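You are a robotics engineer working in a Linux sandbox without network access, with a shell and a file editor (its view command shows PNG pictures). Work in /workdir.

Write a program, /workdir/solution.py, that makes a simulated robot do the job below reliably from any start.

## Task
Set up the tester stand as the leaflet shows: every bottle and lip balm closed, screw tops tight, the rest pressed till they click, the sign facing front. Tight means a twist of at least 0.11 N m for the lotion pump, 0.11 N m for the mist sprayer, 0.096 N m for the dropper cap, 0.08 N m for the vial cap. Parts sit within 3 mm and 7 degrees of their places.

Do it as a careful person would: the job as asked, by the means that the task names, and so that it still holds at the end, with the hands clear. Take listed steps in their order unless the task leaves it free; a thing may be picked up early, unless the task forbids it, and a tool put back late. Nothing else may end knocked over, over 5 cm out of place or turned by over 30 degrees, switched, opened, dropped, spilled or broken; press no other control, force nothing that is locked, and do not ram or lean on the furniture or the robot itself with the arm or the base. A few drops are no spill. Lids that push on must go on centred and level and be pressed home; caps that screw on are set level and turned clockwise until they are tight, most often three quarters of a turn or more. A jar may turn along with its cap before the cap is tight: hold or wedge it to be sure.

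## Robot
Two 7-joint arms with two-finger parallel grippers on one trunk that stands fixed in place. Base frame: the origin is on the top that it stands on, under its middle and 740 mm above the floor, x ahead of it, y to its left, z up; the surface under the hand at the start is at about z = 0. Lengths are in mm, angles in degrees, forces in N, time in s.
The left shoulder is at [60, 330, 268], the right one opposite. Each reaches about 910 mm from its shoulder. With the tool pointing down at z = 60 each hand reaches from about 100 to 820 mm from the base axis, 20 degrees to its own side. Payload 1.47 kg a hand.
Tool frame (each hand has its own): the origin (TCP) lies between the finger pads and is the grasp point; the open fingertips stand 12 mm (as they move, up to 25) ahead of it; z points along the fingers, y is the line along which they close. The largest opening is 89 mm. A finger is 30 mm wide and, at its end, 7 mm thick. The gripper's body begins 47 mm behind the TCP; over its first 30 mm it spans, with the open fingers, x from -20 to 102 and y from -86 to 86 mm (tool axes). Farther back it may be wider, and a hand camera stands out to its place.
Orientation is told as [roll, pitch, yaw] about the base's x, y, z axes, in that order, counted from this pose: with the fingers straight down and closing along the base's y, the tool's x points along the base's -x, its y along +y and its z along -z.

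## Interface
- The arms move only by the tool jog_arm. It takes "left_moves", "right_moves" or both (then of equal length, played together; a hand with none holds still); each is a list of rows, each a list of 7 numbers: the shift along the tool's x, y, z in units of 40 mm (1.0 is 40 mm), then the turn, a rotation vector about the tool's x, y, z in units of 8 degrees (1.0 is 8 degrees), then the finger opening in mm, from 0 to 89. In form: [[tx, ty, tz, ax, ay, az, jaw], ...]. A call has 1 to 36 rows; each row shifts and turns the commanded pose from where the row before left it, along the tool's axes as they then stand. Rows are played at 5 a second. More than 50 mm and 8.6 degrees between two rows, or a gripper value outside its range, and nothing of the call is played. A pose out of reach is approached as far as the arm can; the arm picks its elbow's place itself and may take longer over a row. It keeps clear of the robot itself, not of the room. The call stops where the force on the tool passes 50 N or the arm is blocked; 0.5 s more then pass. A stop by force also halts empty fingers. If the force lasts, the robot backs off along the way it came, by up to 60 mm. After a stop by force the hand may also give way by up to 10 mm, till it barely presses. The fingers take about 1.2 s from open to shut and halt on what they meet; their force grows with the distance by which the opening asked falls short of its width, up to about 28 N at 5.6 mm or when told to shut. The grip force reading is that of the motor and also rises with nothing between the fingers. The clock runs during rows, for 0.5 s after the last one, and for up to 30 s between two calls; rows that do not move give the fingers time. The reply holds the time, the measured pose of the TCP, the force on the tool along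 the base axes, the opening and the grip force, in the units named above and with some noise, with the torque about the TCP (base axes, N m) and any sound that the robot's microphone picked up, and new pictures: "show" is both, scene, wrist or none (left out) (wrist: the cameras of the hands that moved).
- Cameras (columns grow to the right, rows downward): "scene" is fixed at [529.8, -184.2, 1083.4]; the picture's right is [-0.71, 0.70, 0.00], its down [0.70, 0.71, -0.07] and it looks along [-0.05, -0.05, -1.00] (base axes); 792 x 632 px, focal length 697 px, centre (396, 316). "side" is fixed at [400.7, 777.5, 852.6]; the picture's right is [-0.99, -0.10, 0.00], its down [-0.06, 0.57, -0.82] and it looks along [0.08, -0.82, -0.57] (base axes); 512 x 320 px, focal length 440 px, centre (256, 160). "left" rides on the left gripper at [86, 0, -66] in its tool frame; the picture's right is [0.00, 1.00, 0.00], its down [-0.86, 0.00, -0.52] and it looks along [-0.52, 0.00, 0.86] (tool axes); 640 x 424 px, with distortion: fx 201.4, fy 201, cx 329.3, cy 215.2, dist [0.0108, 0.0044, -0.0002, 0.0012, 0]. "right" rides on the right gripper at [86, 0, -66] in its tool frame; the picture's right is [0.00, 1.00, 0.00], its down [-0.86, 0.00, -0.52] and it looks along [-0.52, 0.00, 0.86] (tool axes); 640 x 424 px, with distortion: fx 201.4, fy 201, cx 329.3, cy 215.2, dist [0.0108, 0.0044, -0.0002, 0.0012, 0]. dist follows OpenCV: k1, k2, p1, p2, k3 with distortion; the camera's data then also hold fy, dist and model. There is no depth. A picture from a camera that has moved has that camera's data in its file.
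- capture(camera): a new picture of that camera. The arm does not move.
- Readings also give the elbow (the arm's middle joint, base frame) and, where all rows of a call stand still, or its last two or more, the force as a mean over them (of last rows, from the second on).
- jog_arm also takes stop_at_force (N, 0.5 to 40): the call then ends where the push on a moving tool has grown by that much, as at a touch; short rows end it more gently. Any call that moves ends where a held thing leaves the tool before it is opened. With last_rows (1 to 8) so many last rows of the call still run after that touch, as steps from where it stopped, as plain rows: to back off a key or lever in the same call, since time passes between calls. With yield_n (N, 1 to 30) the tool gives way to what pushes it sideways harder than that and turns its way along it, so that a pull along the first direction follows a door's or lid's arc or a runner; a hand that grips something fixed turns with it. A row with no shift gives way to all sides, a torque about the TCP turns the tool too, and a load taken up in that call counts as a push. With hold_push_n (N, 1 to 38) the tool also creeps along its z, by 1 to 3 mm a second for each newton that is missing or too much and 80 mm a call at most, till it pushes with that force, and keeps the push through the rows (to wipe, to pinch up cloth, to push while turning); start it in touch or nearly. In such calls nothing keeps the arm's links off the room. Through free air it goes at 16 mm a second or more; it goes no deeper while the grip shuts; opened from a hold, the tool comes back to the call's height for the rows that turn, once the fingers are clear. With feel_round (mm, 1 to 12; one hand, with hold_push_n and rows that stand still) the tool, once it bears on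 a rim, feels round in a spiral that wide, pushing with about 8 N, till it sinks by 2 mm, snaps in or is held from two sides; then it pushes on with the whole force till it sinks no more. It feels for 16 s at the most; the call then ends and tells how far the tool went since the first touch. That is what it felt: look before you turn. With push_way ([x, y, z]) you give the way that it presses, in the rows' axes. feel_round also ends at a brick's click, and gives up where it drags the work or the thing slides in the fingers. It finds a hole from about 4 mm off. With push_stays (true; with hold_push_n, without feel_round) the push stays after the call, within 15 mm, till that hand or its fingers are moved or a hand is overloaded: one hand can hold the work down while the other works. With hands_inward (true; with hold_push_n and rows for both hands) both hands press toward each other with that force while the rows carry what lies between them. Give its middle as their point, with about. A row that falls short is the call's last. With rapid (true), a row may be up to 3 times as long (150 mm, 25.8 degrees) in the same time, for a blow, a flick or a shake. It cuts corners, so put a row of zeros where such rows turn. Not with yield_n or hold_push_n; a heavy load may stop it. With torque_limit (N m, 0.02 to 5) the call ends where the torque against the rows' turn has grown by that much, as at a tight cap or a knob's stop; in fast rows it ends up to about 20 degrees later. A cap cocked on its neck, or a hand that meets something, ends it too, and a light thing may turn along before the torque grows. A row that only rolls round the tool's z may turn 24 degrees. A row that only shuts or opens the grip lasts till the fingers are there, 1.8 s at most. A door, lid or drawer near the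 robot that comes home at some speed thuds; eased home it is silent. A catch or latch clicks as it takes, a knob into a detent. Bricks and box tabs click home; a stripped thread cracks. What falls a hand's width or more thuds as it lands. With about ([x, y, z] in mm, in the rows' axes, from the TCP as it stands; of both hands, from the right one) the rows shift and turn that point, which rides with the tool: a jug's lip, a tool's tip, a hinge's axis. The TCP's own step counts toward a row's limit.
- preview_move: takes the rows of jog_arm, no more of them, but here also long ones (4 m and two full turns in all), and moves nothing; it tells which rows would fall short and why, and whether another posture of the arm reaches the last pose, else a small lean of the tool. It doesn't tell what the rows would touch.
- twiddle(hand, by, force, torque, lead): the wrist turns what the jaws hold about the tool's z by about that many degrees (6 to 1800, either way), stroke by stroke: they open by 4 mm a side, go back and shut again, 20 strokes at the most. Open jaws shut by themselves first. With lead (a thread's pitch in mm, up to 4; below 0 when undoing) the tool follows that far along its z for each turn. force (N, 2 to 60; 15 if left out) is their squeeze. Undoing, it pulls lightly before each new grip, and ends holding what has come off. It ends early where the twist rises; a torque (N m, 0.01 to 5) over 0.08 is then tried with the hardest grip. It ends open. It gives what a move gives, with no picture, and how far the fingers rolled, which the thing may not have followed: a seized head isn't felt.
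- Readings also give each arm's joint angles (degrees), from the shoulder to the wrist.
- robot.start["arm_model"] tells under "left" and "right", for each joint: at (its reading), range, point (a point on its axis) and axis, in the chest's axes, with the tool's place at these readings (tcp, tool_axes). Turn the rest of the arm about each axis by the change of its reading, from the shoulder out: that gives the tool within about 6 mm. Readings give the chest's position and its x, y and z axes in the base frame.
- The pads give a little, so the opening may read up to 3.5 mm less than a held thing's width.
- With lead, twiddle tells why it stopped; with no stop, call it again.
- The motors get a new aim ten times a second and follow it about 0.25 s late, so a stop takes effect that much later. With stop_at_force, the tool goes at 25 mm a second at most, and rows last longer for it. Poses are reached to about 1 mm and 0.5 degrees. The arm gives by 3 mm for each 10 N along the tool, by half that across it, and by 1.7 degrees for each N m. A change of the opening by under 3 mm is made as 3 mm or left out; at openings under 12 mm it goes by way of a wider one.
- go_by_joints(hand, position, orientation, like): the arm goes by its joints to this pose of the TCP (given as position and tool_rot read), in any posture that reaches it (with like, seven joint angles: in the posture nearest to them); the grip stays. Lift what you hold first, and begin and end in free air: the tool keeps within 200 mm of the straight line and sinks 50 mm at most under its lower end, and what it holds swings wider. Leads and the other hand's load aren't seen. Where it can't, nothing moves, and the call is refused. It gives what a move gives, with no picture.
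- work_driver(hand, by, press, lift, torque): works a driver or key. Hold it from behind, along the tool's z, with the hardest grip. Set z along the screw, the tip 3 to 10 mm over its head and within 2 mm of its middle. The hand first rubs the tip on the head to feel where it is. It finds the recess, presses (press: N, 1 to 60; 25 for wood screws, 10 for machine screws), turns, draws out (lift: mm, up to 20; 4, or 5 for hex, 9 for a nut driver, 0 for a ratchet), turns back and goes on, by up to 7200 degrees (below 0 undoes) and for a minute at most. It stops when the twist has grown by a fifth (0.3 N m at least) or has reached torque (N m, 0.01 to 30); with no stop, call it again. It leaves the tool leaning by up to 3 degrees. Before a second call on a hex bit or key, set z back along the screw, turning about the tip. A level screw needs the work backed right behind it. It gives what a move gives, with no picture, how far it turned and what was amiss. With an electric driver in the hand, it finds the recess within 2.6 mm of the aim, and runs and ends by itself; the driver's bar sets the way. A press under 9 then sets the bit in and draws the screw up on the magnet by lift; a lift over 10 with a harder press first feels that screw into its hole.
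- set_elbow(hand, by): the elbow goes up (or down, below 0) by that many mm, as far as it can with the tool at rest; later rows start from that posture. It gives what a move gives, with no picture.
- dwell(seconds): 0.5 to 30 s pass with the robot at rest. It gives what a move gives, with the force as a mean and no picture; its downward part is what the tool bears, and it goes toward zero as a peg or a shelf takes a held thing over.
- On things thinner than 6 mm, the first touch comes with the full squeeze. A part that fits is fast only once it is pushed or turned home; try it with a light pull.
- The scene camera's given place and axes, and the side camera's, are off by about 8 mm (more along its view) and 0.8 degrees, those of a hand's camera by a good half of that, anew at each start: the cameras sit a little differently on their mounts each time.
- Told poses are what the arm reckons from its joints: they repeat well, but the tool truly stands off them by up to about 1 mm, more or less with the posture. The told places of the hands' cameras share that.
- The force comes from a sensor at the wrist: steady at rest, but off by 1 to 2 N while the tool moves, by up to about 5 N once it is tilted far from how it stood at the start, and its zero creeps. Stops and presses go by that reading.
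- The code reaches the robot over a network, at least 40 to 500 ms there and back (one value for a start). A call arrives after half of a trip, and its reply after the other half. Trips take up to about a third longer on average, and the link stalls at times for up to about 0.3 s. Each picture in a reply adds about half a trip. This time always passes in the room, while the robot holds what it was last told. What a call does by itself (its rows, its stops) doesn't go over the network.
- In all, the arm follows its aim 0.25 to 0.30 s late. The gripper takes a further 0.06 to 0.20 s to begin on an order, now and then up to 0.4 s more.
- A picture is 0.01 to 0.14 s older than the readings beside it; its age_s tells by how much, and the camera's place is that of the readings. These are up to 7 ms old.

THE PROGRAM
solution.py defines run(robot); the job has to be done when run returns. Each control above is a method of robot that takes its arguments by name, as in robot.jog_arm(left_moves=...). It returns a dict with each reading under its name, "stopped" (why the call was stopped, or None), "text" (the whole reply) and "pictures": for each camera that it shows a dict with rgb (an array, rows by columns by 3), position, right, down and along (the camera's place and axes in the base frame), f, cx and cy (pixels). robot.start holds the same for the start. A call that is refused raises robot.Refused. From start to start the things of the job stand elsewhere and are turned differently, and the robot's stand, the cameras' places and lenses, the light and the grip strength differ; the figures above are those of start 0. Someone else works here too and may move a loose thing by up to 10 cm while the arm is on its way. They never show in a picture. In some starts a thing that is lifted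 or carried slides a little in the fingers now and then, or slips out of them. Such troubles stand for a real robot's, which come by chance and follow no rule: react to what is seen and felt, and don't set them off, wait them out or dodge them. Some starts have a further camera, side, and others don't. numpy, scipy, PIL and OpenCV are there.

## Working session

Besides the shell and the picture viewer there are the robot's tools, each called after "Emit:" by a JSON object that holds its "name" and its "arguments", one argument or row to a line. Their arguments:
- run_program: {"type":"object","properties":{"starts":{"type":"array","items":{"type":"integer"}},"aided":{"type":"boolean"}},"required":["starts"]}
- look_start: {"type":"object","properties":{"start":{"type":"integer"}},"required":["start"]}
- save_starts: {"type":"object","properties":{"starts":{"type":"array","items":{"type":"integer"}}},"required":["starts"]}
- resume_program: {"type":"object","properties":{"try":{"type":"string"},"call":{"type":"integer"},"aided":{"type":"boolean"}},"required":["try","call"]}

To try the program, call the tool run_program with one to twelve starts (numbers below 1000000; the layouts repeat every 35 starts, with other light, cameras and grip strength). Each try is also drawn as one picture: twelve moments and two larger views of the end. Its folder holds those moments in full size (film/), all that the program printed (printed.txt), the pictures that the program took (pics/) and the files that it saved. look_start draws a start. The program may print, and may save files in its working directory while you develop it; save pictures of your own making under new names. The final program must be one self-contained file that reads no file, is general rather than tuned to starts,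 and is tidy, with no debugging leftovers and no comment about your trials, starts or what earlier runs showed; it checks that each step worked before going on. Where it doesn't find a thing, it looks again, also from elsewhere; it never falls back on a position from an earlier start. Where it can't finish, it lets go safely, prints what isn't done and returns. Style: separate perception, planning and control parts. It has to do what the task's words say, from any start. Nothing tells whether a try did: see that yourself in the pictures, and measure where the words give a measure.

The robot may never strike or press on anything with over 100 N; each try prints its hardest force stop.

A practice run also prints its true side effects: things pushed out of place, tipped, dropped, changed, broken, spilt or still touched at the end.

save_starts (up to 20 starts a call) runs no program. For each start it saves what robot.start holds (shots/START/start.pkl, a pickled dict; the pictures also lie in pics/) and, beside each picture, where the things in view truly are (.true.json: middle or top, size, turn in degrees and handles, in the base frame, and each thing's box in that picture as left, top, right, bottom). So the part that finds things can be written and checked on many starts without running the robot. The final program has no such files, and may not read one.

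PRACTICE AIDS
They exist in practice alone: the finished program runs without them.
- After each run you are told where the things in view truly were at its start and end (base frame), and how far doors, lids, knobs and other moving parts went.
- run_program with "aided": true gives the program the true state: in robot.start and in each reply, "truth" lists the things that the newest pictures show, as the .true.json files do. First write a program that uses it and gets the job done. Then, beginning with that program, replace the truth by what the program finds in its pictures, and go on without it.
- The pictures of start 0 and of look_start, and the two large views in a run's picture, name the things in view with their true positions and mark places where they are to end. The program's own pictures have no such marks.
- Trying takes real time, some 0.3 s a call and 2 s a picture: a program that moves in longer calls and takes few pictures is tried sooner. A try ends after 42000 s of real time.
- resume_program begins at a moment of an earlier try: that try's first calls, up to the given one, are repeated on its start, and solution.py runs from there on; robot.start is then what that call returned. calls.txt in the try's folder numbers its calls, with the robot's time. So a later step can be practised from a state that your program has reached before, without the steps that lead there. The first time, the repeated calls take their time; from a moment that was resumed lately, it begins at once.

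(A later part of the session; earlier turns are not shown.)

```bash
cd /workdir/dev; cat src/e_planning.py | head -400
```

```text
from d4_judge import *
# ======================================================================================================================
# PLANNING: free space
# ======================================================================================================================


class Room:
    """Height maps of all that a hand or an arm must stay clear of, grown by several margins."""

    CELL, CORNER, SHAPE = 2.0, np.array([-420.0, -1080.0]), (760, 1080)
    MARGINS = (1.5, 3.0, 5.0, 8.0, 12.0)
    FINGER_COST = np.array([np.inf, 9.0, 4.0, 1.0, 0.3, 0.0])        # by the number of margins that are kept
    BODY_COST = np.array([np.inf, np.inf, 12.0, 4.0, 1.0, 0.0])
    COARSE, ARM_MARGINS = 4, (62.0, 76.0, 95.0)
    ARM_COST = np.array([np.inf, 6.0, 1.5, 0.0])
    NOTHING = -200.0

    def __init__(self, world, parts, others, blanket=NOTHING, handled=""):
        """parts: (name, pose) of the things to keep clear of; others: balls of the arm that stands still;
        blanket: a height to keep above everywhere; handled: a part that the open fingers may come close to."""
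        self.world, self.others = world, others
        self.options = {}                        # the free ways to have a grip, as far as they have been worked out
        furniture, ground = self.furniture(world)
        heights = np.maximum(furniture, np.float32(blanket))
        for name, pose in parts:
            self.paint(heights, carry(pose, KINDS[name].skin(1.6, 3.0 * (name == handled))))
        coarse = cv2.dilate(heights, np.ones((self.COARSE,) * 2), anchor=(0, 0))[::self.COARSE, ::self.COARSE]
        coarse = np.maximum(coarse, MAT_TOP)
        self.arm_maps = [self.grown(coarse, margin, self.CELL * self.COARSE).ravel() for margin in self.ARM_MARGINS]
        for side in (-1, 1):
            self.paint(heights, lathe([(330, 66)], 1.6) + SHOULDER * [1, side, 0])
        self.maps = [np.maximum(self.grown(heights, margin, self.CELL), ground).ravel() for margin in self.MARGINS]

    _furniture = {}

    @classmethod
    def furniture(cls, world):
        """The heights of what stands fixed, and those down to which a finger may come on the mat and on the bench."""
        key = np.round(world.stand, 1).tobytes(), np.asarray(world.leaflet, float).tobytes()
        if key not in cls._furniture:
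            cells = cls.CORNER + cls.CELL * (np.indices(cls.SHAPE, np.float32).transpose(1, 2, 0) + 0.5)
            heights = np.full(cls.SHAPE, cls.NOTHING, np.float32)
            heights[(cells - world.stand[:2, 3]) @ world.stand[:2, 1] > WALL] = 2000
            for radius, top in TRUNK:
                heights[np.linalg.norm(cells, axis=2) < radius] = top
            ends = (-STAND_HALF_LENGTH, STAND_HALF_LENGTH)
            cls.paint(heights, carry(world.stand, sheet(*ends, -STAND_HALF_DEPTH, STAND_STEP, LOW_TOP, 1.4)))
            cls.paint(heights, carry(world.stand, sheet(*ends, STAND_STEP, STAND_HALF_DEPTH, HIGH_TOP, 1.4)))
            for x, y, radius, _, top in POSTS:
                cls.paint(heights, carry(world.stand, lathe([(top, radius)], 1.4) + [x, y, 0]))
            board = sheet(-LEAFLET_WIDTH / 2 - 5, LEAFLET_WIDTH / 2 + 5, -5, LEAFLET_HEIGHT + 60, 8, 1.4)
            board = board @ turn(0, LEAFLET_SLOPE).T
            board[:, 2] = np.minimum(board[:, 2], LEAFLET_HEIGHT * np.sin(np.radians(LEAFLET_SLOPE)) + 10)
            if world.leaflet is not None:
                cls.paint(heights, carry(world.leaflet, board))
            on_mat = outside((cells - world.stand[:2, 3]) @ world.stand[:2, :2], MAT) < 2
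            cls._furniture = {key: (heights, np.float32(world.stand[2, 3] + MAT_TOP * on_mat + 0.5))}
        return cls._furniture[key]

    @classmethod
    def cells(cls, points, coarse=1):
        rows, columns = cls.SHAPE[0] // coarse, cls.SHAPE[1] // coarse
        i = ((points[..., 0] - np.float32(cls.CORNER[0])) / (cls.CELL * coarse)).astype(np.int32).clip(0, rows - 1)
        j = ((points[..., 1] - np.float32(cls.CORNER[1])) / (cls.CELL * coarse)).astype(np.int32).clip(0, columns - 1)
        return i * columns + j

    @classmethod
    def paint(cls, heights, points):
        np.maximum.at(heights.ravel(), cls.cells(points), points[:, 2].astype(np.float32))

    @staticmethod
    def grown(heights, margin, cell):
        layers = []
        for across, above in ((1.0, 0.55), (0.75, 1.0)):
            radius = across * margin / cell
            grid = np.arange(-int(radius + 0.3), int(radius + 0.3) + 1)
            disc = (np.hypot(*np.meshgrid(grid, grid)) <= radius + 0.3).astype(np.uint8)
            layers.append(cv2.dilate(heights, disc) + np.float32(above * margin))
        return np.maximum(*layers)

    def kept(self, points, maps, coarse=1):
        """For each set of points, how many of the margins all of them keep."""
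        cells, heights = self.cells(points, coarse), points[..., 2]
        count, doubtful = np.full(len(points), len(maps)), np.arange(len(points))
        for layer in maps[::-1]:
            doubtful = doubtful[(heights[doubtful] < layer[cells[doubtful]]).any(1)]
            count[doubtful] -= 1
        return count

    def top_near(self, point):
        """The height of the highest thing within a hand's width of a point."""
        return self.arm_maps[0][self.cells(point, self.COARSE)] - self.ARM_MARGINS[0]

    def hand_cost(self, poses, opening):
        """How tight the hand stands at each of these poses; infinite where it would touch."""
        fingers, body = hand_points(opening)
        poses = poses.astype(np.float32)
        cost = self.FINGER_COST[self.kept(carry(poses, fingers), self.maps)]
        free = np.flatnonzero(np.isfinite(cost))
        points = carry(poses[free], body)
        cost[free] += self.BODY_COST[self.kept(points, self.maps)]
        cost[free[points[..., 2].min(1, initial=np.inf) < self.world.stand[2, 3] + MAT_TOP + 7]] = np.inf
        return cost

    def fits(self, pose, opening):
        return np.isfinite(self.hand_cost(pose[None], opening)[0])

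    def arm_cost(self, arm, joints):
        """How awkward each posture is; infinite where the arm would touch the room, itself or the other arm."""
        balls, slack = arm.balls(joints).astype(np.float32), arm.slack(joints)
        elbow, wrist, hand = arm.ELBOW_BALL, arm.WRIST_BALL, arm.HAND_BALL
        cost = self.ARM_COST[self.kept(balls[:, 1:hand], self.arm_maps, self.COARSE)]
        cost += 0.25 * beyond(slack, 15, np.inf) + 0.15 * beyond(joints[:, 3], 50, 150)
        cost += 0.05 * beyond(joints[:, 4], -90, 90) + 0.08 * beyond(joints[:, 5], 5, 110)
        cost += 0.01 * beyond(balls[:, wrist, 2] - balls[:, elbow, 2], -np.inf, 0)
        cost += 0.02 * beyond(balls[:, elbow, 2], 420, np.inf)
        sine, cosine = np.sin(np.radians(joints)), np.cos(np.radians(joints))
        cost += 10 * beyond(np.hypot(sine[:, [1, 5]], cosine[:, [2, 4]]), 0.5, np.inf).sum(1)     # near a singular posture
        own = np.minimum(nearest(balls[:, hand:], balls[:, :wrist]), nearest(balls[:, wrist:], balls[:, :elbow]))
        cost += 0.2 * beyond(own, 148, np.inf)
        folded = (joints[:, 3] < 32) | (joints[:, 3] > 165) | (joints[:, 5] > 128) | (own < 132)
        cost[(slack < 4) | folded | (nearest(balls, self.others[None]) < 145)] = np.inf
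        for posture in arm.refused:
            cost[np.abs(joints - posture).max(1) < 8] = np.inf
        return cost

    def clears(self, poses, load):
        """For each pose, whether a load (points in the tool frame) stays above everything."""
        return self.kept(carry(poses.astype(np.float32), load), self.maps) > 1

    def roomy(self, poses, opening, load):
        """For each pose, whether the hand and its load (points in the tool frame) are well clear of everything."""
        points = carry(poses.astype(np.float32), np.vstack([*hand_points(opening), load]))
        floor = np.maximum(self.maps[-1][self.cells(points)], self.world.stand[2, 3] + MAT_TOP + 12)
        return (points[..., 2] > floor).all(1)

    def passable(self, arm, joints, opening, load, ends):
        """Whether arm, hand and load are well clear in all these postures; near the two ends, just clear will do."""
        if not np.isfinite(self.arm_cost(arm, joints)).all():
            return False
        poses = arm.tool(joints)
        tight = poses[~self.roomy(poses, opening, load)]
        near = np.linalg.norm(tight[:, None, :3, 3] - ends, axis=2).min(1) < 50
        return near.all() and np.isfinite(self.hand_cost(tight, opening)).all() and self.clears(tight, load).all()


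# ======================================================================================================================
# PLANNING: ways through free air
# ======================================================================================================================

NO_LOAD = np.zeros((0, 3))


def swing_samples(arm, start, end, spacing):
    """Postures along a swing of the joints, so many that the hand moves by about spacing mm between two."""
    marks = arm.balls(np.linspace(start, end, 13))[:, arm.WRIST_BALL:]
    return np.linspace(start, end, int(12 * np.linalg.norm(np.diff(marks, axis=0), axis=2).max() / spacing) + 2)


def legs(arm, start, end, span):
    """Splits a swing of the joints into legs of about span degrees, short enough for the robot to take as they are.

    The legs end, if they can, where the arm is not near a singular posture, since the robot may refuse to go there.
    """
    path = np.linspace(start, end, 61)
    stride = int(60 * span / max(np.max(np.abs(end - start) * [1, 1, 1, 1, 1, 1, 0.55]), span))
    regular = (np.abs(path[:, 1]) > 6) & (np.abs(path[:, 5]) > 12)
    stops = [0]
    while stops[-1] + stride < 60:
        ahead = stops[-1] + stride + np.array(sorted(range(-stride // 2, stride // 2), key=abs))
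        stops.append(next((i for i in ahead if stops[-1] < i < 60 and regular[i]), ahead[0]))
    return [*path[stops[1:]], end]


def route(arm, room, start, end, opening, load=NO_LOAD):
    """Postures to swing through, from start to end, or None where no way is found.

    Trees of free swings are grown from both ends, through postures that stray farther and farther, till they meet.
    """
    ends = arm.tool(np.array([start, end]))[:, :3, 3]

    def passable(joints):
        return room.passable(arm, joints, opening, load, ends)

    cramped = not passable(start[None])

    def free(a, b):
        samples = swing_samples(arm, a, b, 12)
        samples = samples[min(4 if cramped and a is start else 1, len(samples) - 1):]
        return passable(samples[::-7]) and passable(samples)

    def link(tree, via):
        nearby = sorted(tree[1:], key=lambda path: travel_cost(path[-1], via))[:3]
        return next((path for path in [tree[0], *nearby] if free(path[-1], via)), None)

    def straightened(way):
        if len(way) < 3:
            return way[1:]
        last = next(i for i in range(len(way) - 1, 0, -1) if i == 1 or free(way[0], way[i]))
        return [way[last], *straightened(way[last:])]

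    if free(start, end):
        return [end]
    rng, trees = np.random.default_rng(0), ([[start]], [[end]])
    for count, spread in enumerate(np.r_[np.linspace(8, 50, 200), np.full(1000, 30)]):
        a, b = (tree[rng.integers(len(tree)) * (count > 100)][-1] for tree in trees)
        via = a + rng.uniform(0, 1) * (b - a) + rng.normal(0, spread, 7)
        if passable(via[None]):
            first, last = paths = [link(tree, via) for tree in trees]
            if first and last:
                return straightened([*first, via, *last[::-1]])
            for tree, path in zip(trees, paths):
                tree += [[*path, via]] if path else []
    return None


def can_reach(arm, room, start, pose):
    """Whether the arm stays clear of everything, itself included, while the tool goes straight to a pose."""
    track, kept = arm.follow(start[None], between(arm.tool(start), pose, 6))
    return kept[0] and np.isfinite(room.arm_cost(arm, track[0, 1::2])).all()


def way_up(arm, room, start, opening, load, least):
    """How far the tool should go straight up to be well clear of everything, as far as the arm can follow."""
    pose, rise = arm.tool(start), 0.0
    while rise < least or rise < 300 and not room.roomy(shifted(pose, UP * rise)[None], opening, load)[0]:
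        track, kept = arm.follow(start[None], shifted(pose, UP * (rise + 15))[None])
        start = track[0, -1]
        if not kept[0] or arm.slack(start) < 2 or rise >= 30 and np.isinf(room.arm_cost(arm, start[None])[0]):
            break
        rise += 15
    return rise


@dataclass
class Stroke:
    """A working pose, and the pose straight above from which the hand comes down to it."""

    low: np.ndarray
    high: np.ndarray
    joints: np.ndarray                           # the posture at the high pose
    opening: float
    cost: float


def travel_cost(joints, start):
    change = np.abs(joints - start)
    return 0.012 * change[..., :4].max(-1) + 0.006 * change[..., 4:].max(-1)


def stroke_to(arm, room, low, opening, start, load=NO_LOAD, turn_by=0.0):
    """The best way down to a pose, or None. With turn_by, the tool must also be able to turn that far there."""
    joints = arm.postures(low)
    cost = room.arm_cost(arm, joints) + travel_cost(joints, start) if len(joints) else np.zeros(0)
    best = np.argsort(cost)[:14]
    joints = joints[best[np.isfinite(cost[best])]]
    if not len(joints):
        return None
    points = carry(low, np.vstack([hand_points(opening)[0], load]))
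    rises = max(room.top_near(low[:3, 3]) + 22 - points[:, 2].min(), 50) + np.arange(0, 61, 20)
    rise = rises[room.roomy(shifted(low, UP * rises[:, None]), opening, load).argmax()]
    high = shifted(low, UP * rise)
    track, kept = arm.follow(joints, between(low, high, int(rise / 30) + 1))
    tried = np.concatenate([joints[:, None], track], 1)
    if turn_by:
        more, also = arm.follow(joints, low @ upright(np.zeros(3), steps(0, turn_by, 10)[1:]))
        tried, kept = np.concatenate([tried, more], 1), kept & also
    cost = room.arm_cost(arm, tried.reshape(-1, 7)).reshape(len(joints), -1).max(1) + travel_cost(track[:, -1], start)
    cost[~kept] = np.inf
    best = cost.argmin()
    return Stroke(low, high, track[best, -1], opening, cost[best]) if np.isfinite(cost[best]) else None


def plan_view(arm, room, start, opening, points, sight, distance, screens):
    """The best posture from which the hand's camera sees the points, from about that direction and distance."""
    heading, tilt, far = (a.ravel() for a in np.meshgrid(np.arange(0.0, 360, 15), CAMERA_TILT + np.arange(-36, 50, 12),
                                                         distance * np.array([1, 1.12, 1.3, 1.5, 1.8, 2.2])))
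    axes = tool_axes(heading, tilt)
    sights = axes @ turn(1, -CAMERA_TILT)[:, 2]
    eyes = points.mean(0) - far[:, None] * sights
    poses = make_pose(axes, eyes - axes @ CAMERA_PLACE)
    costs = 0.08 * angle_between(sights, sight) + 0.035 * (far - distance)
    clear = np.flatnonzero(room.roomy(poses, opening, NO_LOAD))
    best, limit = None, np.inf
    for i in clear[np.argsort(costs[clear])]:
        if costs[i] > limit - 0.7:
            break
        extra = costs[i] + 10 * screens.hide(eyes[i], points).mean()
        joints = arm.postures(poses[i]) if extra < limit - 0.7 else []
        if len(joints):
            cost = room.arm_cost(arm, joints) + travel_cost(joints, start) + extra
            if cost.min() < limit:
                best, limit = joints[cost.argmin()], cost.min()
    return best


def plan_rest(arm, room, start, places):
    """The best posture with the hand pointing about down at one of the places."""
    poses = [make_pose(tool_axes(heading, 10.0), place) for place in places for heading in np.arange(0.0, 360, 45)]
    joints = np.vstack([np.zeros((0, 7))] + [arm.postures(pose) for pose in poses])
    cost = room.arm_cost(arm, joints) + travel_cost(joints, start)
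    return joints[cost.argmin()] if np.isfinite(cost).any() else None


def plan_peeks(arm, room, start, hover, opening, load, points, screens_at):
    """Two poses near hover, the farther one first, from which the hand's camera sees the points past its load."""
    forward, options = unit(hover[:3, 0] * [1, 1, 0]), []
    for height, ahead in ((h, a) for h in (3, 18, 35, 60) for a in (0, -18, 18, -36, 36)):
        pose = shifted(hover, UP * height + forward * ahead)
        if room.fits(pose, opening) and room.clears(pose[None], load)[0]:
            eye = carry(pose, CAMERA_PLACE)
            hidden = screens_at(pose).hide(eye, points).mean()
            options.append((6 * hidden + 0.015 * np.linalg.norm(eye - points.mean(0)), pose, eye - points.mean(0)))
    pairs = [(a[0] + b[0] + 0.2 * max(20 - angle_between(a[2], b[2]), 0), a[1], b[1])
             for a in options for b in options if np.linalg.norm(a[2]) >= np.linalg.norm(b[2])]
    for _, *poses in sorted(pairs, key=lambda pair: pair[0])[:30]:
        way = np.vstack([between(a, b, 3) for a, b in zip([arm.tool(start), *poses], poses)])
        track, kept = arm.follow(start[None], way)
        if kept[0] and np.isfinite(room.arm_cost(arm, track[0])).all():
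            return poses
    return [hover]


# ======================================================================================================================
# PLANNING: grips
# ======================================================================================================================

TILT_RANGE = (-60.0, 100.0)
GAPS = ((9.0, 0.0), (6.0, 0.5), (4.0, 2.0))      # room between each open finger and the part, and its cost


@dataclass
class Transfer:
    """How one hand takes a part and sets it down."""

    hold: np.ndarray                             # the part's pose in the tool frame
    span: float                                  # its width between the fingers
    pick: Stroke
    place: Stroke
    cost: float


def holding(lean, foot):
    """A part's pose in the tool frame; lean is the tool's tilt while the part is upright."""
    return make_pose(tool_axes(0.0, lean).swapaxes(-1, -2), foot)


@lru_cache(maxsize=None)
def grip_table(kind):
    """All grips on a part's band: lean, the foot's place in the tool frame, and a cost for a short or skewed hold."""
    lean, across, behind = (a.ravel() for a in np.meshgrid(np.arange(-175.0, 181, 5), np.arange(-15.0, 16, 1.5),
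                                                           np.arange(-3.0, 30, 1.5)))
    tip, axis = fingertip(kind.width), holding(lean, np.zeros(3))[:, :3, 2]
    foot = np.c_[across, 0 * across, tip - behind] - axis * kind.middle
    levels = steps(*kind.band, 1.0)
    line = foot[:, None] + axis[:, None] * levels[:, None]
    inside = np.minimum(PAD_HALF_WIDTH - np.abs(line[..., 0]), np.minimum(tip - line[..., 2],
                                                                          line[..., 2] - tip + PAD_LENGTH))
    contact = np.clip(inside / 4, 0, 1).sum(1) / min(len(levels), 18)
    cost = 12 * np.clip(1 - contact, 0, 1) ** 1.5 + 0.04 * np.abs(across) + 0.02 * np.abs(behind - 12)
    stouter = kind.skin(2.0)[kind.skin(2.0)[:, 1] > kind.width / 2 + 0.5]
    x, _, z = carry(holding(lean, foot), stouter[::len(stouter) // 150 + 1]).transpose(2, 0, 1)
    good = (contact > 0.3) & ((np.abs(x) > PAD_HALF_WIDTH + 2) | (z > tip + 2)).all(1)
    return lean[good], foot[good], cost[good]


def ways_to_face(kind, pose):
    """The headings from which level jaws can close on a part, each with how far the part leans that way."""
    slant = angle_between(pose[:3, 2], UP)
    if kind.length:
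        return azimuth(pose[:3, 0]) + np.array([0.0, 180.0]), np.zeros(2)
    if slant < 8 or slant > 172:
        return np.arange(0.0, 360, 10), np.full(36, 180.0 * (slant > 90))
    return azimuth(pose[:3, 2]) + np.array([0.0, 180.0]), np.array([slant, -slant])


def tool_at(kind, pose, lean, foot, heading, slant):
    """The tool pose that holds a part, which is at pose, with the given grip."""
    axes = tool_axes(heading, lean - slant)
    middle = kind.middle
    in_tool = foot + holding(lean, foot)[..., :3, 2] * middle
    return make_pose(axes, carry(pose, UP * middle) - (axes @ in_tool[..., None])[..., 0])


def pad_bottom(poses, opening):
    """The height of the finger pads' lowest point."""
    x, z = PAD_HALF_WIDTH - PAD_CORNER, fingertip(opening) - PAD_CORNER
    corners = [(x, 0, z), (-x, 0, z), (x, 0, z - 36), (-x, 0, z - 36)]
    return carry(poses, corners)[..., 2].min(-1) - PAD_CORNER


def usable_grips(kind, stations, variety):
    """The few best grips for each lean that keep the fingers above the given heights at each (pose, height)."""
    lean, foot, cost = grip_table(kind)
    for pose, lowest in stations:
        fits = np.full(len(lean), np.inf)
        for slant in set(ways_to_face(kind, pose)[1]):
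            tilt = wrap(lean - slant)
            spare = pad_bottom(tool_at(kind, pose, lean, foot, 0.0, slant), kind.width) - lowest
            able = (tilt >= TILT_RANGE[0]) & (tilt <= TILT_RANGE[1]) & (spare >= 0)
```

```bash
cd /workdir/dev; cat src/e_planning.py | tail -n +401; cat src/d2_parts.py
```

```text
            fits = np.where(able, np.minimum(fits, 0.02 * np.abs(tilt) + 0.5 * np.clip(2 - spare, 0, 2)), fits)
        lean, foot, cost = (a[np.isfinite(fits)] for a in (lean, foot, cost + fits))
    chosen = []
    for value in np.unique(lean):
        left = np.flatnonzero(lean == value)
        for _ in range(variety):
            if len(left):
                chosen.append(left[cost[left].argmin()])
                left = left[np.linalg.norm(foot[left] - foot[chosen[-1]], axis=1) > 5]
    return [(lean[i], foot[i], cost[i]) for i in sorted(chosen, key=lambda i: cost[i])]


def hand_options(room, kind, pose, lean, foot):
    """(cost, tool pose, opening) for each free way to have this grip on a part at pose, the best first."""
    key = kind, pose.tobytes(), lean, foot.tobytes()
    if key in room.options:
        return room.options[key]
    heading, slant = ways_to_face(kind, pose)
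    tilt = wrap(lean - slant)
    able = (tilt >= TILT_RANGE[0]) & (tilt <= TILT_RANGE[1])
    poses = tool_at(kind, pose, lean, foot, heading[able], slant[able])
    openings = [round(kind.width + 2 * gap) for gap, _ in GAPS]
    cost = np.array([room.hand_cost(poses, opening) + extra for opening, (_, extra) in zip(openings, GAPS)])
    options = [(cost[g, i], poses[i], openings[g]) for i, g in enumerate(cost.argmin(0)) if np.isfinite(cost[g, i])]
    return room.options.setdefault(key, sorted(options, key=lambda option: option[0]))


def best_stroke(arm, room, options, start, limit=np.inf, **more):
    """The cheapest stroke to one of the options, if it costs less than limit."""
    best = None
    for cost, pose, opening in options:
        if cost >= limit - 0.3:
            break
        stroke = stroke_to(arm, room, pose, opening, start, **more)
        if stroke and stroke.cost + cost < limit:
            best = replace(stroke, cost=stroke.cost + cost)
            limit = best.cost
    return best


def floor_at(world, kind, pose):
    """How low the fingers may come beside a loose part."""
    return world.ground(carry(pose, UP * kind.middle)) + 1.2


def faces_alike(kind, pose, target):
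    return not kind.length or pose[:3, 0] @ target[:3, 0] > 0


def plan_transfer(arm, room, kind, start, source, target, lowest, variety=3):
    """The best way to take a part from source to target, where the fingers may come down to the height lowest."""
    best, stations = None, [(source, floor_at(room.world, kind, source)), (target, lowest)]
    for lean, foot, cost in usable_grips(kind, stations, variety):
        limit = (best.cost - 1.0 if best else np.inf) - cost
        if limit < 2:
            break
        picks = hand_options(room, kind, source, lean, foot)
        places = hand_options(room, kind, target, lean, foot) if picks and picks[0][0] < limit else []
        load = carry(holding(lean, foot), kind.skin(8))
        pick = places and best_stroke(arm, room, picks, start, limit - places[0][0], load=load)
        if pick:
            hold = np.linalg.inv(pick.low) @ source
            facing = [option for option in places if faces_alike(kind, option[1] @ hold, target)]
            place = best_stroke(arm, room, facing, pick.joints, limit - pick.cost, load=load)
            if place:
                best = Transfer(hold, kind.width, pick, place, cost + pick.cost + place.cost)
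    return best


@dataclass(frozen=True)
class StandIn:
    """What a loose part is taken for when it is only moved: itself, itself with another band, or an upright block."""

    kind: Kind
    shape: Kind
    cost: float = 0.0
    askew: float = 0.0                           # the angle from the part's axis to the sides of the block
    VARIETY = 6

    def pose(self, pose):
        if self.shape.length == self.kind.length:
            return pose
        return upright(carry(pose, UP * self.kind.height / 2) - UP * self.shape.height / 2, azimuth(pose[:3, 2]) + self.askew)

    def is_free(self, room, pose):
        """Whether there is room for the hand to grip it at all."""
        shape, pose = self.shape, self.pose(pose)
        return any(hand_options(room, shape, pose, lean, foot)
                   for lean, foot, _ in usable_grips(shape, [(pose, floor_at(room.world, shape, pose))], self.VARIETY))

    def plan(self, arm, room, start, source, target):
        """The best way to move it from source to target. Only with its own band can it be stood up."""
        if self.cost and not is_lying(target):
            return None
        ends = self.pose(source), self.pose(target)
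        transfer = plan_transfer(arm, room, self.shape, start, *ends, floor_at(room.world, self.shape, ends[1]), self.VARIETY)
        return transfer and replace(transfer, hold=np.linalg.inv(transfer.pick.low) @ source)


@lru_cache(maxsize=None)
def stand_ins(kind):
    """The stand-ins for a lying part, the best first."""
    found, stoutest = [StandIn(kind, kind)], 2 * max(radius for _, radius in kind.profile)
    for (z0, r0), (z1, r1) in zip(kind.profile, kind.profile[1:]):
        cuts = np.linspace(z0, z1, int((z1 - z0) / 24) + 2).tolist()
        found += [StandIn(kind, replace(kind, band=band), 3.0 if r0 > 4 else 7.0) for band in zip(cuts, cuts[1:])
                  if z1 - z0 > 7 and abs(r1 - r0) < 0.7 and abs(np.mean(band) - kind.middle) > 9]
    for askew in range(15, 180, 15) if kind.height < 35 else [90] * (kind.height < 70):
        length, width = 2 * np.abs((kind.skin(2.0)[:, [2, 1]] - [kind.height / 2, 0]) @ turn(2, askew)[:2, :2]).max(0)
        shape = replace(kind, profile=((0, width / 2), (stoutest, width / 2)), length=length,
                        band=(0.25 * stoutest, 0.75 * stoutest))
        found.append(StandIn(kind, shape, 3.0 + 0.15 * abs((askew + 45) % 90 - 45), askew))
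    return sorted(found, key=lambda stand_in: stand_in.cost)


def plan_placing(arm, room, kind, start, hold, target, lowest):
    """The best way down to a target with a part that is already held."""
    lean = np.degrees(np.arctan2(hold[0, 2], -hold[2, 2]))
    options = [(cost, pose, opening) for cost, pose, opening in hand_options(room, kind, target, lean, hold[:3, 3])
               if pad_bottom(pose, kind.width) > lowest and faces_alike(kind, pose @ hold, target)]
    return best_stroke(arm, room, options, start, load=carry(hold, kind.skin(8)))


def resting_place(world, name):
    """Where a part comes to rest when it is set in place, before it is screwed or pressed home."""
    return shifted(world.home(name), UP * KINDS[name].travel)


def entry_depth(kind):
    """How far a part goes down from where its foot is level with the top of what takes it, till it rests."""
    if kind.on:
        return KINDS[kind.on].home[2] + KINDS[kind.on].height - kind.home[2] - kind.travel
    return (HIGH_TOP if kind.home[1] > STAND_STEP else LOW_TOP) - kind.home[2]


def engagement(kind):
    """The last part of that way, on which a close fit is needed."""
    return min(entry_depth(kind) - next((z for z, radius in kind.profile if radius > 4.7), 0), 12.0)


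def plan_setting(arm, room, name, start, source):
    target = resting_place(room.world, name)
    return plan_transfer(arm, room, KINDS[name], start, source, target, target[2, 3] + KINDS[name].reach)


def tool_for(low, hold, target, keep_heading):
    """The tool pose nearest to low that brings a held part to target."""
    if keep_heading:
        return target @ np.linalg.inv(hold)
    axis = (low @ hold)[:3, 2]
    swing = unit(np.cross(axis, target[:3, 2])) * np.radians(angle_between(axis, target[:3, 2]))
    axes = Rotation.from_rotvec(swing).as_matrix() @ low[:3, :3]
    return make_pose(axes, target[:3, 3] - axes @ hold[:3, 3])


# ======================================================================================================================
# PLANNING: screwing, pressing, and moving parts to where they can be taken
# ======================================================================================================================


def pointing_down(fingertips, opening):
    """Tool poses, one for each 10 degrees of heading clockwise, that put the fingertips at a point."""
    return make_pose(tool_axes(np.arange(0.0, -360, -10), 0.0), fingertips + UP * fingertip(opening))


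def plan_turning(arm, room, kind, pose, start):
    """A stroke down to a screw top, and the angle by which the hand is free to turn it in one go."""
    opening = round(kind.width + 9)
    poses = pointing_down(carry(pose, UP * max(kind.band[0] + 3, kind.band[1] - 18)), kind.width)
    cost = room.hand_cost(shifted(poses, -UP * min(kind.travel, 2.0)), opening)
    for arc in (180, 120, 90, 60, 40):
        worst = np.max([np.roll(cost, -k) for k in range(arc // 10 + 1)], 0)
        options = [(worst[i], poses[i], opening) for i in np.argsort(worst) if worst[i] < (9 if arc > 60 else 30)]
        stroke = best_stroke(arm, room, options, start, turn_by=arc)
        if stroke:
            return stroke, arc
    raise Trouble(f"there is no room to turn the {kind.name}")


def plan_pressing(arm, room, kind, pose, start):
    """A stroke that ends with the shut fingertips on a part's top."""
    poses = pointing_down(carry(pose, UP * kind.height), 0)
    cost = room.hand_cost(shifted(poses, -UP * kind.travel), 0)
    stroke = best_stroke(arm, room, [(cost[i], poses[i], 0) for i in np.argsort(cost) if np.isfinite(cost[i])], start)
    if not stroke:
        raise Trouble(f"there is no room to press the {kind.name}")
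    return stroke


def free_spots(world, name, near):
    """Points on the mat with room around them, the roomiest and nearest first."""
    spots = carry(world.stand, sheet(*(MAT + np.array([42, -42, 42, -42])), MAT_TOP, 15))
    stand = sheet(-STAND_HALF_LENGTH, STAND_HALF_LENGTH, -STAND_HALF_DEPTH, STAND_HALF_DEPTH, 0, 12)
    posts = [ring(radius, 0, 6) + [x, y, 0] for x, y, radius, *_ in POSTS]
    things = np.vstack([carry(world.stand, np.vstack([stand, *posts])),
                        *[carry(pose, KINDS[other].skin(12)) for other, pose in world.others(name)]])
    room = np.linalg.norm(spots[:, None, :2] - things[:, :2], axis=2).min(1)
    merit = np.minimum(room, 70) - 0.04 * np.linalg.norm(spots - near, axis=1)
    chosen = []
    for i in np.argsort(-merit):
        if room[i] > 30 and all(np.linalg.norm(spots[i] - other) > 60 for other in chosen):
            chosen.append(spots[i])
    return chosen, things


def ways_to_leave(world, name, spot, things):
    """Poses in which a part can be left at a spot: upright if it can stand, or lying clear of other things."""
    kind, radius = KINDS[name], max(r for _, r in KINDS[name].profile)
    poses = [upright(spot)] if kind.profile[0][1] > 8 else []
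    for axis in direction(azimuth(world.stand[:3, 0]) + np.arange(0.0, 360, 45)):
        pose = along(spot + UP * radius - axis * kind.middle, axis)
        skin = carry(pose, kind.skin(12))
        if nearest(skin[:, :2], things[:, :2]) > 15 and world.ground(skin).min() > spot[2] - 1:
            poses.append(pose)
    return poses


def best_leaving(world, name, near, plan, cost_onward, limit=np.inf):
    """The best plan(pose) that leaves a part at a free spot on the mat, and that pose; None if none is within limit.

    cost_onward(pose) gives the cost of going on from there; it is counted in the plan's cost.
    """
    best = None
    spots, things = free_spots(world, name, near)
    for spot in spots[:7]:
        for pose in ways_to_leave(world, name, spot, things):
            found = plan(pose)
            cost = found.cost + cost_onward(pose) if found and found.cost < limit - 4 else np.inf
            if cost < limit:
                best, limit = (replace(found, cost=cost), pose), cost
        if best and limit < 22:
            break
    return best
from d_vision import *
# ======================================================================================================================
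# PERCEPTION: the exact pose of a part, from its edges
# ======================================================================================================================

STOUTNESS_SPREAD = 0.25


def part_screens(kind, pose, shrink=0.0):
    if kind.length:
        return Screens([(pose, (-kind.length / 2 + shrink, -kind.width / 2 + shrink, shrink),
                         (kind.length / 2 - shrink, kind.width / 2 - shrink, kind.height - shrink))])
    return Screens(rods=[(*carry(pose, [UP * (z0 + shrink), UP * (z1 - shrink)]), min(r0, r1) - shrink)
                         for (z0, r0), (z1, r1) in zip(kind.profile, kind.profile[1:]) if z1 - z0 > 1.5])


def part_outline(kind, pose, eye, spacing):
    """Points and tangents, in the part's frame, on the edges that it shows to a camera at eye."""
    eye = carry(np.linalg.inv(pose), eye)
    if kind.length:
        half, face = kind.length / 2, np.sign(eye[1]) * kind.width / 2
        sides = [line_outline((x, face, 14), (x, face, kind.height), 3 * spacing) for x in (-half, half)]
        ends = [line_outline((x, -1, kind.height), (x, 1, kind.height), spacing / 3) for x in (-half, half)]
        return joined([*sides, *ends, rectangle_outline(-half, half, -face, face, kind.height, 3 * spacing)])
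    edges = [circle_outline(UP * z, radius, int(2 * np.pi * radius / spacing) + 4) for z, radius in kind.rims]
    for (z0, r0), (z1, r1) in zip(kind.profile, kind.profile[1:]):
        cosine = (r0 + (r1 - r0) * (eye[2] - z0) / (z1 - z0)) / np.hypot(*eye[:2]) if z1 - z0 > 2 else 1
        if abs(cosine) < 0.98:
            spokes = direction(azimuth(eye) + np.degrees(np.arccos(cosine)) * np.array([-1, 1]))
            edges += [line_outline(spoke * r0 + UP * z0, spoke * r1 + UP * z1, spacing) for spoke in spokes]
    points, tangents = joined(edges)
    shown = ~part_screens(kind, np.eye(4), 0.3).hide(eye, points)
    return points[shown], tangents[shown]


def nudged(kind, pose, change):
    """A part's pose after a shift and a turn (a rotation vector in degrees) about its middle, along its own axes."""
    middle = UP * kind.middle
    axes = cv2.Rodrigues(np.radians(change[3:]))[0]
    return pose @ make_pose(axes, middle + change[:3] - axes @ middle)


@dataclass
class Fit:
    pose: np.ndarray
    share: float                                 # of the edges in view that lie where the pose puts them
    near: float                                  # the share that lies at least close to there
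    count: int                                   # of edge points in view
    doubt: float                                 # standard error of the part's middle, mm


def fit_part(views, kind, pose, screens, spread, reaches=(3.0, 2.0, 1.3)):
    """Fits a part's pose to the edges in the pictures. Spread tells how far it may be off, along its own axes.

    Blur and glare make a part look a little stouter or slimmer; that is fitted too, lest it be taken for distance.
    """
    x, spread = np.zeros(7), np.r_[spread, 0.0 if kind.length else STOUTNESS_SPREAD] + 1e-3

    def residuals(change):
        stouter = [(view, points + change[6] * unit(points * [1, 1, 0]), *edges) for view, points, *edges in matches]
        return misfit(stouter, nudged(kind, pose, change[:6]))

    for reach in reaches:
        now, matches, looked = nudged(kind, pose, x[:6]), [], 0
        for view in views:
            pixel = np.linalg.norm(view.eye - carry(now, UP * kind.middle)) / view.focal[0]
            points, tangents = part_outline(kind, now, view.eye, 2 * pixel)
            seen = view.distinct(carry(now, points), screens)
            matches.append(match_edges(view, now, points[seen], tangents[seen], reach, FAINTEST_EDGE))
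            looked += len(seen)
        x, information = settle(residuals, x, 0.4 * reach, lambda change: 2 * change / spread, rounds=2)
    doubt = 2 * np.sqrt(np.linalg.eigvalsh(np.linalg.inv(information)[:3, :3])[-1])
    share, near = (np.sum(np.abs(residuals(x)) < pixels) / max(looked, 1) for pixels in (0.7, 1.2))
    return Fit(nudged(kind, pose, x[:6]), share, near, looked, doubt)


def best_fit(views, kind, pose, screens, spread, changes):
    """Fits a part from several changes of a pose, and returns the fit that most edges agree with."""
    fits = [fit_part(views, kind, nudged(kind, pose, np.array(change, float)), screens, spread) for change in changes]
    return max(fits, key=lambda fit: fit.share)


def world_screens(world, *without):
    """Everything on the bench but the named parts."""
    return sum((part_screens(KINDS[name], pose) for name, pose in world.others(*without)), bench_screens(world))
```

```bash
cd /workdir/dev; cat src/d4_judge.py
```

```text
from d3_search import *
# ======================================================================================================================
# PERCEPTION: keeping track of the parts
# ======================================================================================================================

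# How far a pose may be off, along and about the part's own axes; the x of a lying part is upright.
STANDING_SPREAD = np.array([3, 3, 0.4, 0.4, 0.4, 0.1])
LYING_SPREAD = np.array([0.4, 3, 3, 6, 0.8, 0.1])
PROPPED_SPREAD = np.array([2, 3, 3, 6, 6, 0.1])
SIGN_SPREAD = np.array([3, 3, 0.4, 1.5, 0.3, 2])
SEATED_SPREAD = np.array([1.5, 1.5, 0.4, 0.7, 0.7, 0.1])
TAKEN_STANDING_SPREAD = np.array([0.7, 1.0, 0.6, 1.2, 0.5, 0.3])
TAKEN_LYING_SPREAD = np.array([1.0, 1.0, 0.7, 1.2, 1.5, 0.3])
CARRIED_SPREAD = np.array([0.3, 0.6, 1.0, 0.6, 0.4, 0.3])
SLIPPED_SPREAD = np.array([0.5, 0.7, 0.7, 0.7, 1.2, 0.3])
HOLLOW = 0.3                                     # the hollowness that tells an open end from a closed one


def is_lying(pose):
    return abs(pose[2, 2]) < 0.95


def spread_of(kind, pose):
    return SIGN_SPREAD if kind.length else LYING_SPREAD if is_lying(pose) else STANDING_SPREAD


def flipped(kind, pose):
    """The pose of a part that fills the same space the other way round."""
    return along(carry(pose, UP * kind.height), -pose[:3, 2])


def hollowness(views, kind, pose, screens):
    """How much darker a cap's foot looks inside its mouth than around it; None if no view shows that end."""
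    pose = fit_part(views, kind, pose, screens, SLIPPED_SPREAD, reaches=(2.0, 1.3)).pose
    bore, found = kind.mouth[1], []
    rim, inside = (carry(pose, ring(radius, 0, 24)) for radius in ((bore + kind.width / 2) / 2 - 0.1, bore - 1.8))
    for view in views:
        seen = view.sees(rim, screens) & view.sees(inside, screens)
        if angle_between(view.eye - pose[:3, 3], -pose[:3, 2]) < 70 and seen.sum() > 10:
            tones = view.tones().mean(2)
            on_rim, within, side, core = (sample(tones, view.project(points)) for points in (
                rim[seen], inside[seen], carry(pose, kind.skin(3)), carry(pose, ring(bore / 2, 0, 12))))
            found.append(max(np.median(on_rim - within), np.percentile(side, 70) - np.median(core) - 0.4))
    return np.mean(found) if found else None


def wrong_way_round(views, kind, pose, screens):
    """Whether the views show that a cap has its mouth at the end that is taken for its top."""
    foot, top = (hollowness(views, kind, each, screens) for each in (pose, flipped(kind, pose)))
    return (HOLLOW if top is None else top) > (HOLLOW if foot is None else foot)


def fit_lying(views, world, kind, pose, screens):
    """Fits a lying part: on one of its flanks, unless the edges say clearly that it is propped up by something."""
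    middle, heading = carry(pose, UP * kind.middle), azimuth(pose[:3, 2])
    short, fits = kind.height < 35, []
    slides = [(0, 0, z, 0, 0, 0) for z in ((0, -2, 2) if short else (0, -3, 3, -6, 6))]
    for slant, height in kind.flanks:
        if short or abs(slant - angle_between(pose[:3, 2], UP)) < 25:
            axis = direction(heading, 90 - slant)
            flat = along(np.r_[middle[:2], world.ground(middle) + height] - axis * kind.middle, axis)
            fits.append(best_fit(views, kind, flat, screens, LYING_SPREAD, slides))
    pitches = [(0, 0, 0, 0, angle, 0) for angle in ((0, -20, 20) if short else (0,))]
    propped = best_fit(views, kind, pose, screens, PROPPED_SPREAD, pitches)
    return max(*fits, replace(propped, share=propped.share - 0.12), key=lambda fit: fit.share) if fits else propped


def exact_pose(views, world, sighting):
    """A sighted part's pose from its edges, with the question settled which end is which."""
    kind, pose = sighting.kind, sighting.pose
    screens = world_screens(world, kind.name)
    lying = is_lying(pose)
    fit = fit_lying(views, world, kind, pose, screens) if lying else fit_part(views, kind, pose, screens, STANDING_SPREAD)
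    if kind.clear or kind.is_cap:
        known = world.parts.get(kind.name, pose)
        pose = flipped(kind, fit.pose) if known[:3, 2] @ fit.pose[:3, 2] < -0.5 else fit.pose
        return flipped(kind, pose) if kind.is_cap and wrong_way_round(views, kind, pose, screens) else pose
    if lying and kind.height < 35:
        fit = max(fit, fit_lying(views, world, kind, flipped(kind, pose), screens), key=lambda each: each.share)
    return fit.pose


def tell_covers_apart(views, world):
    """Swaps the two clear covers if the edges say that each has the other's size."""
    screens, shares = world_screens(world, *COVERS), {}
    for name, twin in (COVERS, COVERS[::-1]):
        for place in (name, twin):
            kind, pose = KINDS[name], world.parts[place]
            shares[name, place] = (fit_lying(views, world, kind, pose, screens) if is_lying(pose)
                                   else fit_part(views, kind, pose, screens, STANDING_SPREAD)).share
    if shares[COVERS] + shares[COVERS[::-1]] > sum(shares[name, name] for name in COVERS):
        world.swap(*COVERS)


def take_stock(views, world, wanted=(), centre=None, radius=np.inf):
    """Brings the poses of the loose parts up to date, and searches afresh for the wanted ones and the missing ones."""
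    loose = [name for name in KINDS if name not in world.seated and name != "sign"]
    search = Search(views, world, world.others(*loose), centre, radius)
    found, unsure = {}, [name for name in loose if name in world.parts and name not in wanted]
    for _ in range(2):
        for name in unsure:
            sighting = search.climb(KINDS[name], world.middle(name), world.parts[name][:3, 2])
            if sighting.plausible:
                found[name] = sighting
                search.explain(sighting.kind, sighting.pose)
        unsure = [name for name in unsure if name not in found]
    for name in unsure:
        there = search.sighting(KINDS[name], world.middle(name), world.parts[name][:3, 2])
        if there.in_view > 2 and there.score < -0.2 * there.area:
            world.missing.add(name)
    moved_away = {name: sighting for name, sighting in found.items() if sighting.score > 1.5 * sighting.area
                  and np.linalg.norm(sighting.middle - world.middle(name)) > 5}
    fresh = search.find([name for name in loose if name in (*wanted, *world.missing) and name not in found])
    fresh = {name: s for name, s in fresh.items() if name in wanted or s.in_view > 1 and s.score > 1.5 * s.area}
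    world.missing = (world.missing | set(wanted)) - {*found, *fresh}
    world.parts.update({name: sighting.pose for name, sighting in fresh.items() if name not in world.parts})
    for name, sighting in {**moved_away, **fresh}.items():
        world.parts[name] = exact_pose(views, world, sighting)
    if set(COVERS) <= set(fresh):
        tell_covers_apart(views, world)


def sign_pose(views, world, pose):
    """The sign's pose from its edges, or None if it is not about where it was thought to be."""
    fit = best_fit(views, KINDS["sign"], pose, world_screens(world, "sign"), SIGN_SPREAD,
                   [(0, y, 0, 0, 0, 0) for y in (0, -2.5, 2.5)])
    return fit.pose if fit.share > 0.4 else None


def is_askew(hold):
    """Whether a part is held otherwise than across its axis."""
    return abs(hold[1, 2]) > 0.18


def between_jaws(kind, local):
    """How a part, given in the tool frame, lies once the jaws have centred it."""
    if is_askew(local):
        return shifted(local, carry(local, UP * kind.height / 2) * [0, -1, 0])
    middle, axis = carry(local, UP * kind.middle) * [1, 0, 1], unit(local[:3, 2] * [1, 0, 1])
    across = np.array([0, np.sign(local[1, 1]) if kind.length else 1.0, 0])
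    return make_pose(np.c_[np.cross(across, axis), across, axis], middle - axis * kind.middle)


def likely_slips(view, kind, hold, ways):
    """Poses to which a held part may have slid, along one of the ways, and swung; those that explain the view first."""
    points, tangents = part_outline(kind, hold, view.eye, 2.0)
    slides = (np.array(ways)[:, None] * steps(0, 12, 0.8)[:, None]).reshape(-1, 3)
    poses, scores = [], []
    for swing in steps(-12, 12, 2.0):
        poses.append(shifted(nudged(kind, hold, np.array([0, 0, 0, 0, swing, 0])), slides))
        support = edge_support(view, carry(poses[-1], points), tangents @ poses[-1][0, :3, :3].T)
        scores.append(support - 0.004 * np.linalg.norm(slides, axis=1) - 0.004 * abs(swing))
    chosen = []
    for pose in np.vstack(poses)[np.argsort(-np.concatenate(scores))[:100]]:
        if all(parting(kind, pose, other) > 2 for other in chosen):
            chosen.append(pose)
    return chosen[:5]


def parting(kind, a, b):
    """How far apart two poses put a part's ends."""
    ends = np.array([np.zeros(3), UP * kind.height])
    return np.linalg.norm(carry(a, ends) - carry(b, ends), axis=1).max()


def fit_hold(views, kind, hold, spread, ways):
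    """Fits a held part's pose to views in the tool frame. If it is clearly not as thought, it has slid along a way."""
    fit = fit_part(views, kind, hold, Screens(), spread)
    if fit.near > 0.85:
        return fit

    def merit(each):
        return each.near * min(each.count / max(fit.count, 1), 1) - 0.005 * parting(kind, each.pose, fit.pose)

    rival = max((fit_part(views, kind, pose, Screens(), SLIPPED_SPREAD)
                 for pose in likely_slips(views[-1], kind, hold, ways)), key=merit)
    global LAST; LAST = fit, rival, merit(rival)  # DEBUG
    return rival if merit(rival) > fit.near + 0.16 else fit


def top_is_closed(views, kind, pose):
    """How much more an upright clear cover's top catches the light than its foot, as its closed end does."""
    gains = []
    for view in views:
        green, discs = view.tones()[..., 1], []
        for level in (kind.height, 0.0):
            points = carry(pose, np.vstack([ring(share * kind.width / 2, level, 16) for share in (0.3, 0.55, 0.75)]))
            discs.append(sample(green, view.project(points[view.sees(points)])))
        if min(map(len, discs)) > 12:
            gains.append(np.median(discs[0]) - np.median(discs[1]))
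    return np.mean(gains) if gains else 0.0


def fit_seated(views, world, name):
    """Fits the pose of a part in the stand, together with what it sits on."""
    names, raised = [name], 0.0 if name in world.closed else KINDS[name].travel
    while KINDS[names[-1]].on:
        names.append(KINDS[names[-1]].on)
    fit = fit_part(views, stack(name, raised), world.parts[name], world_screens(world, *names), SEATED_SPREAD)
    return replace(fit, pose=make_pose(world.stand[:3, :3], fit.pose[:3, 3]) if KINDS[name].length == 0 else fit.pose)
```

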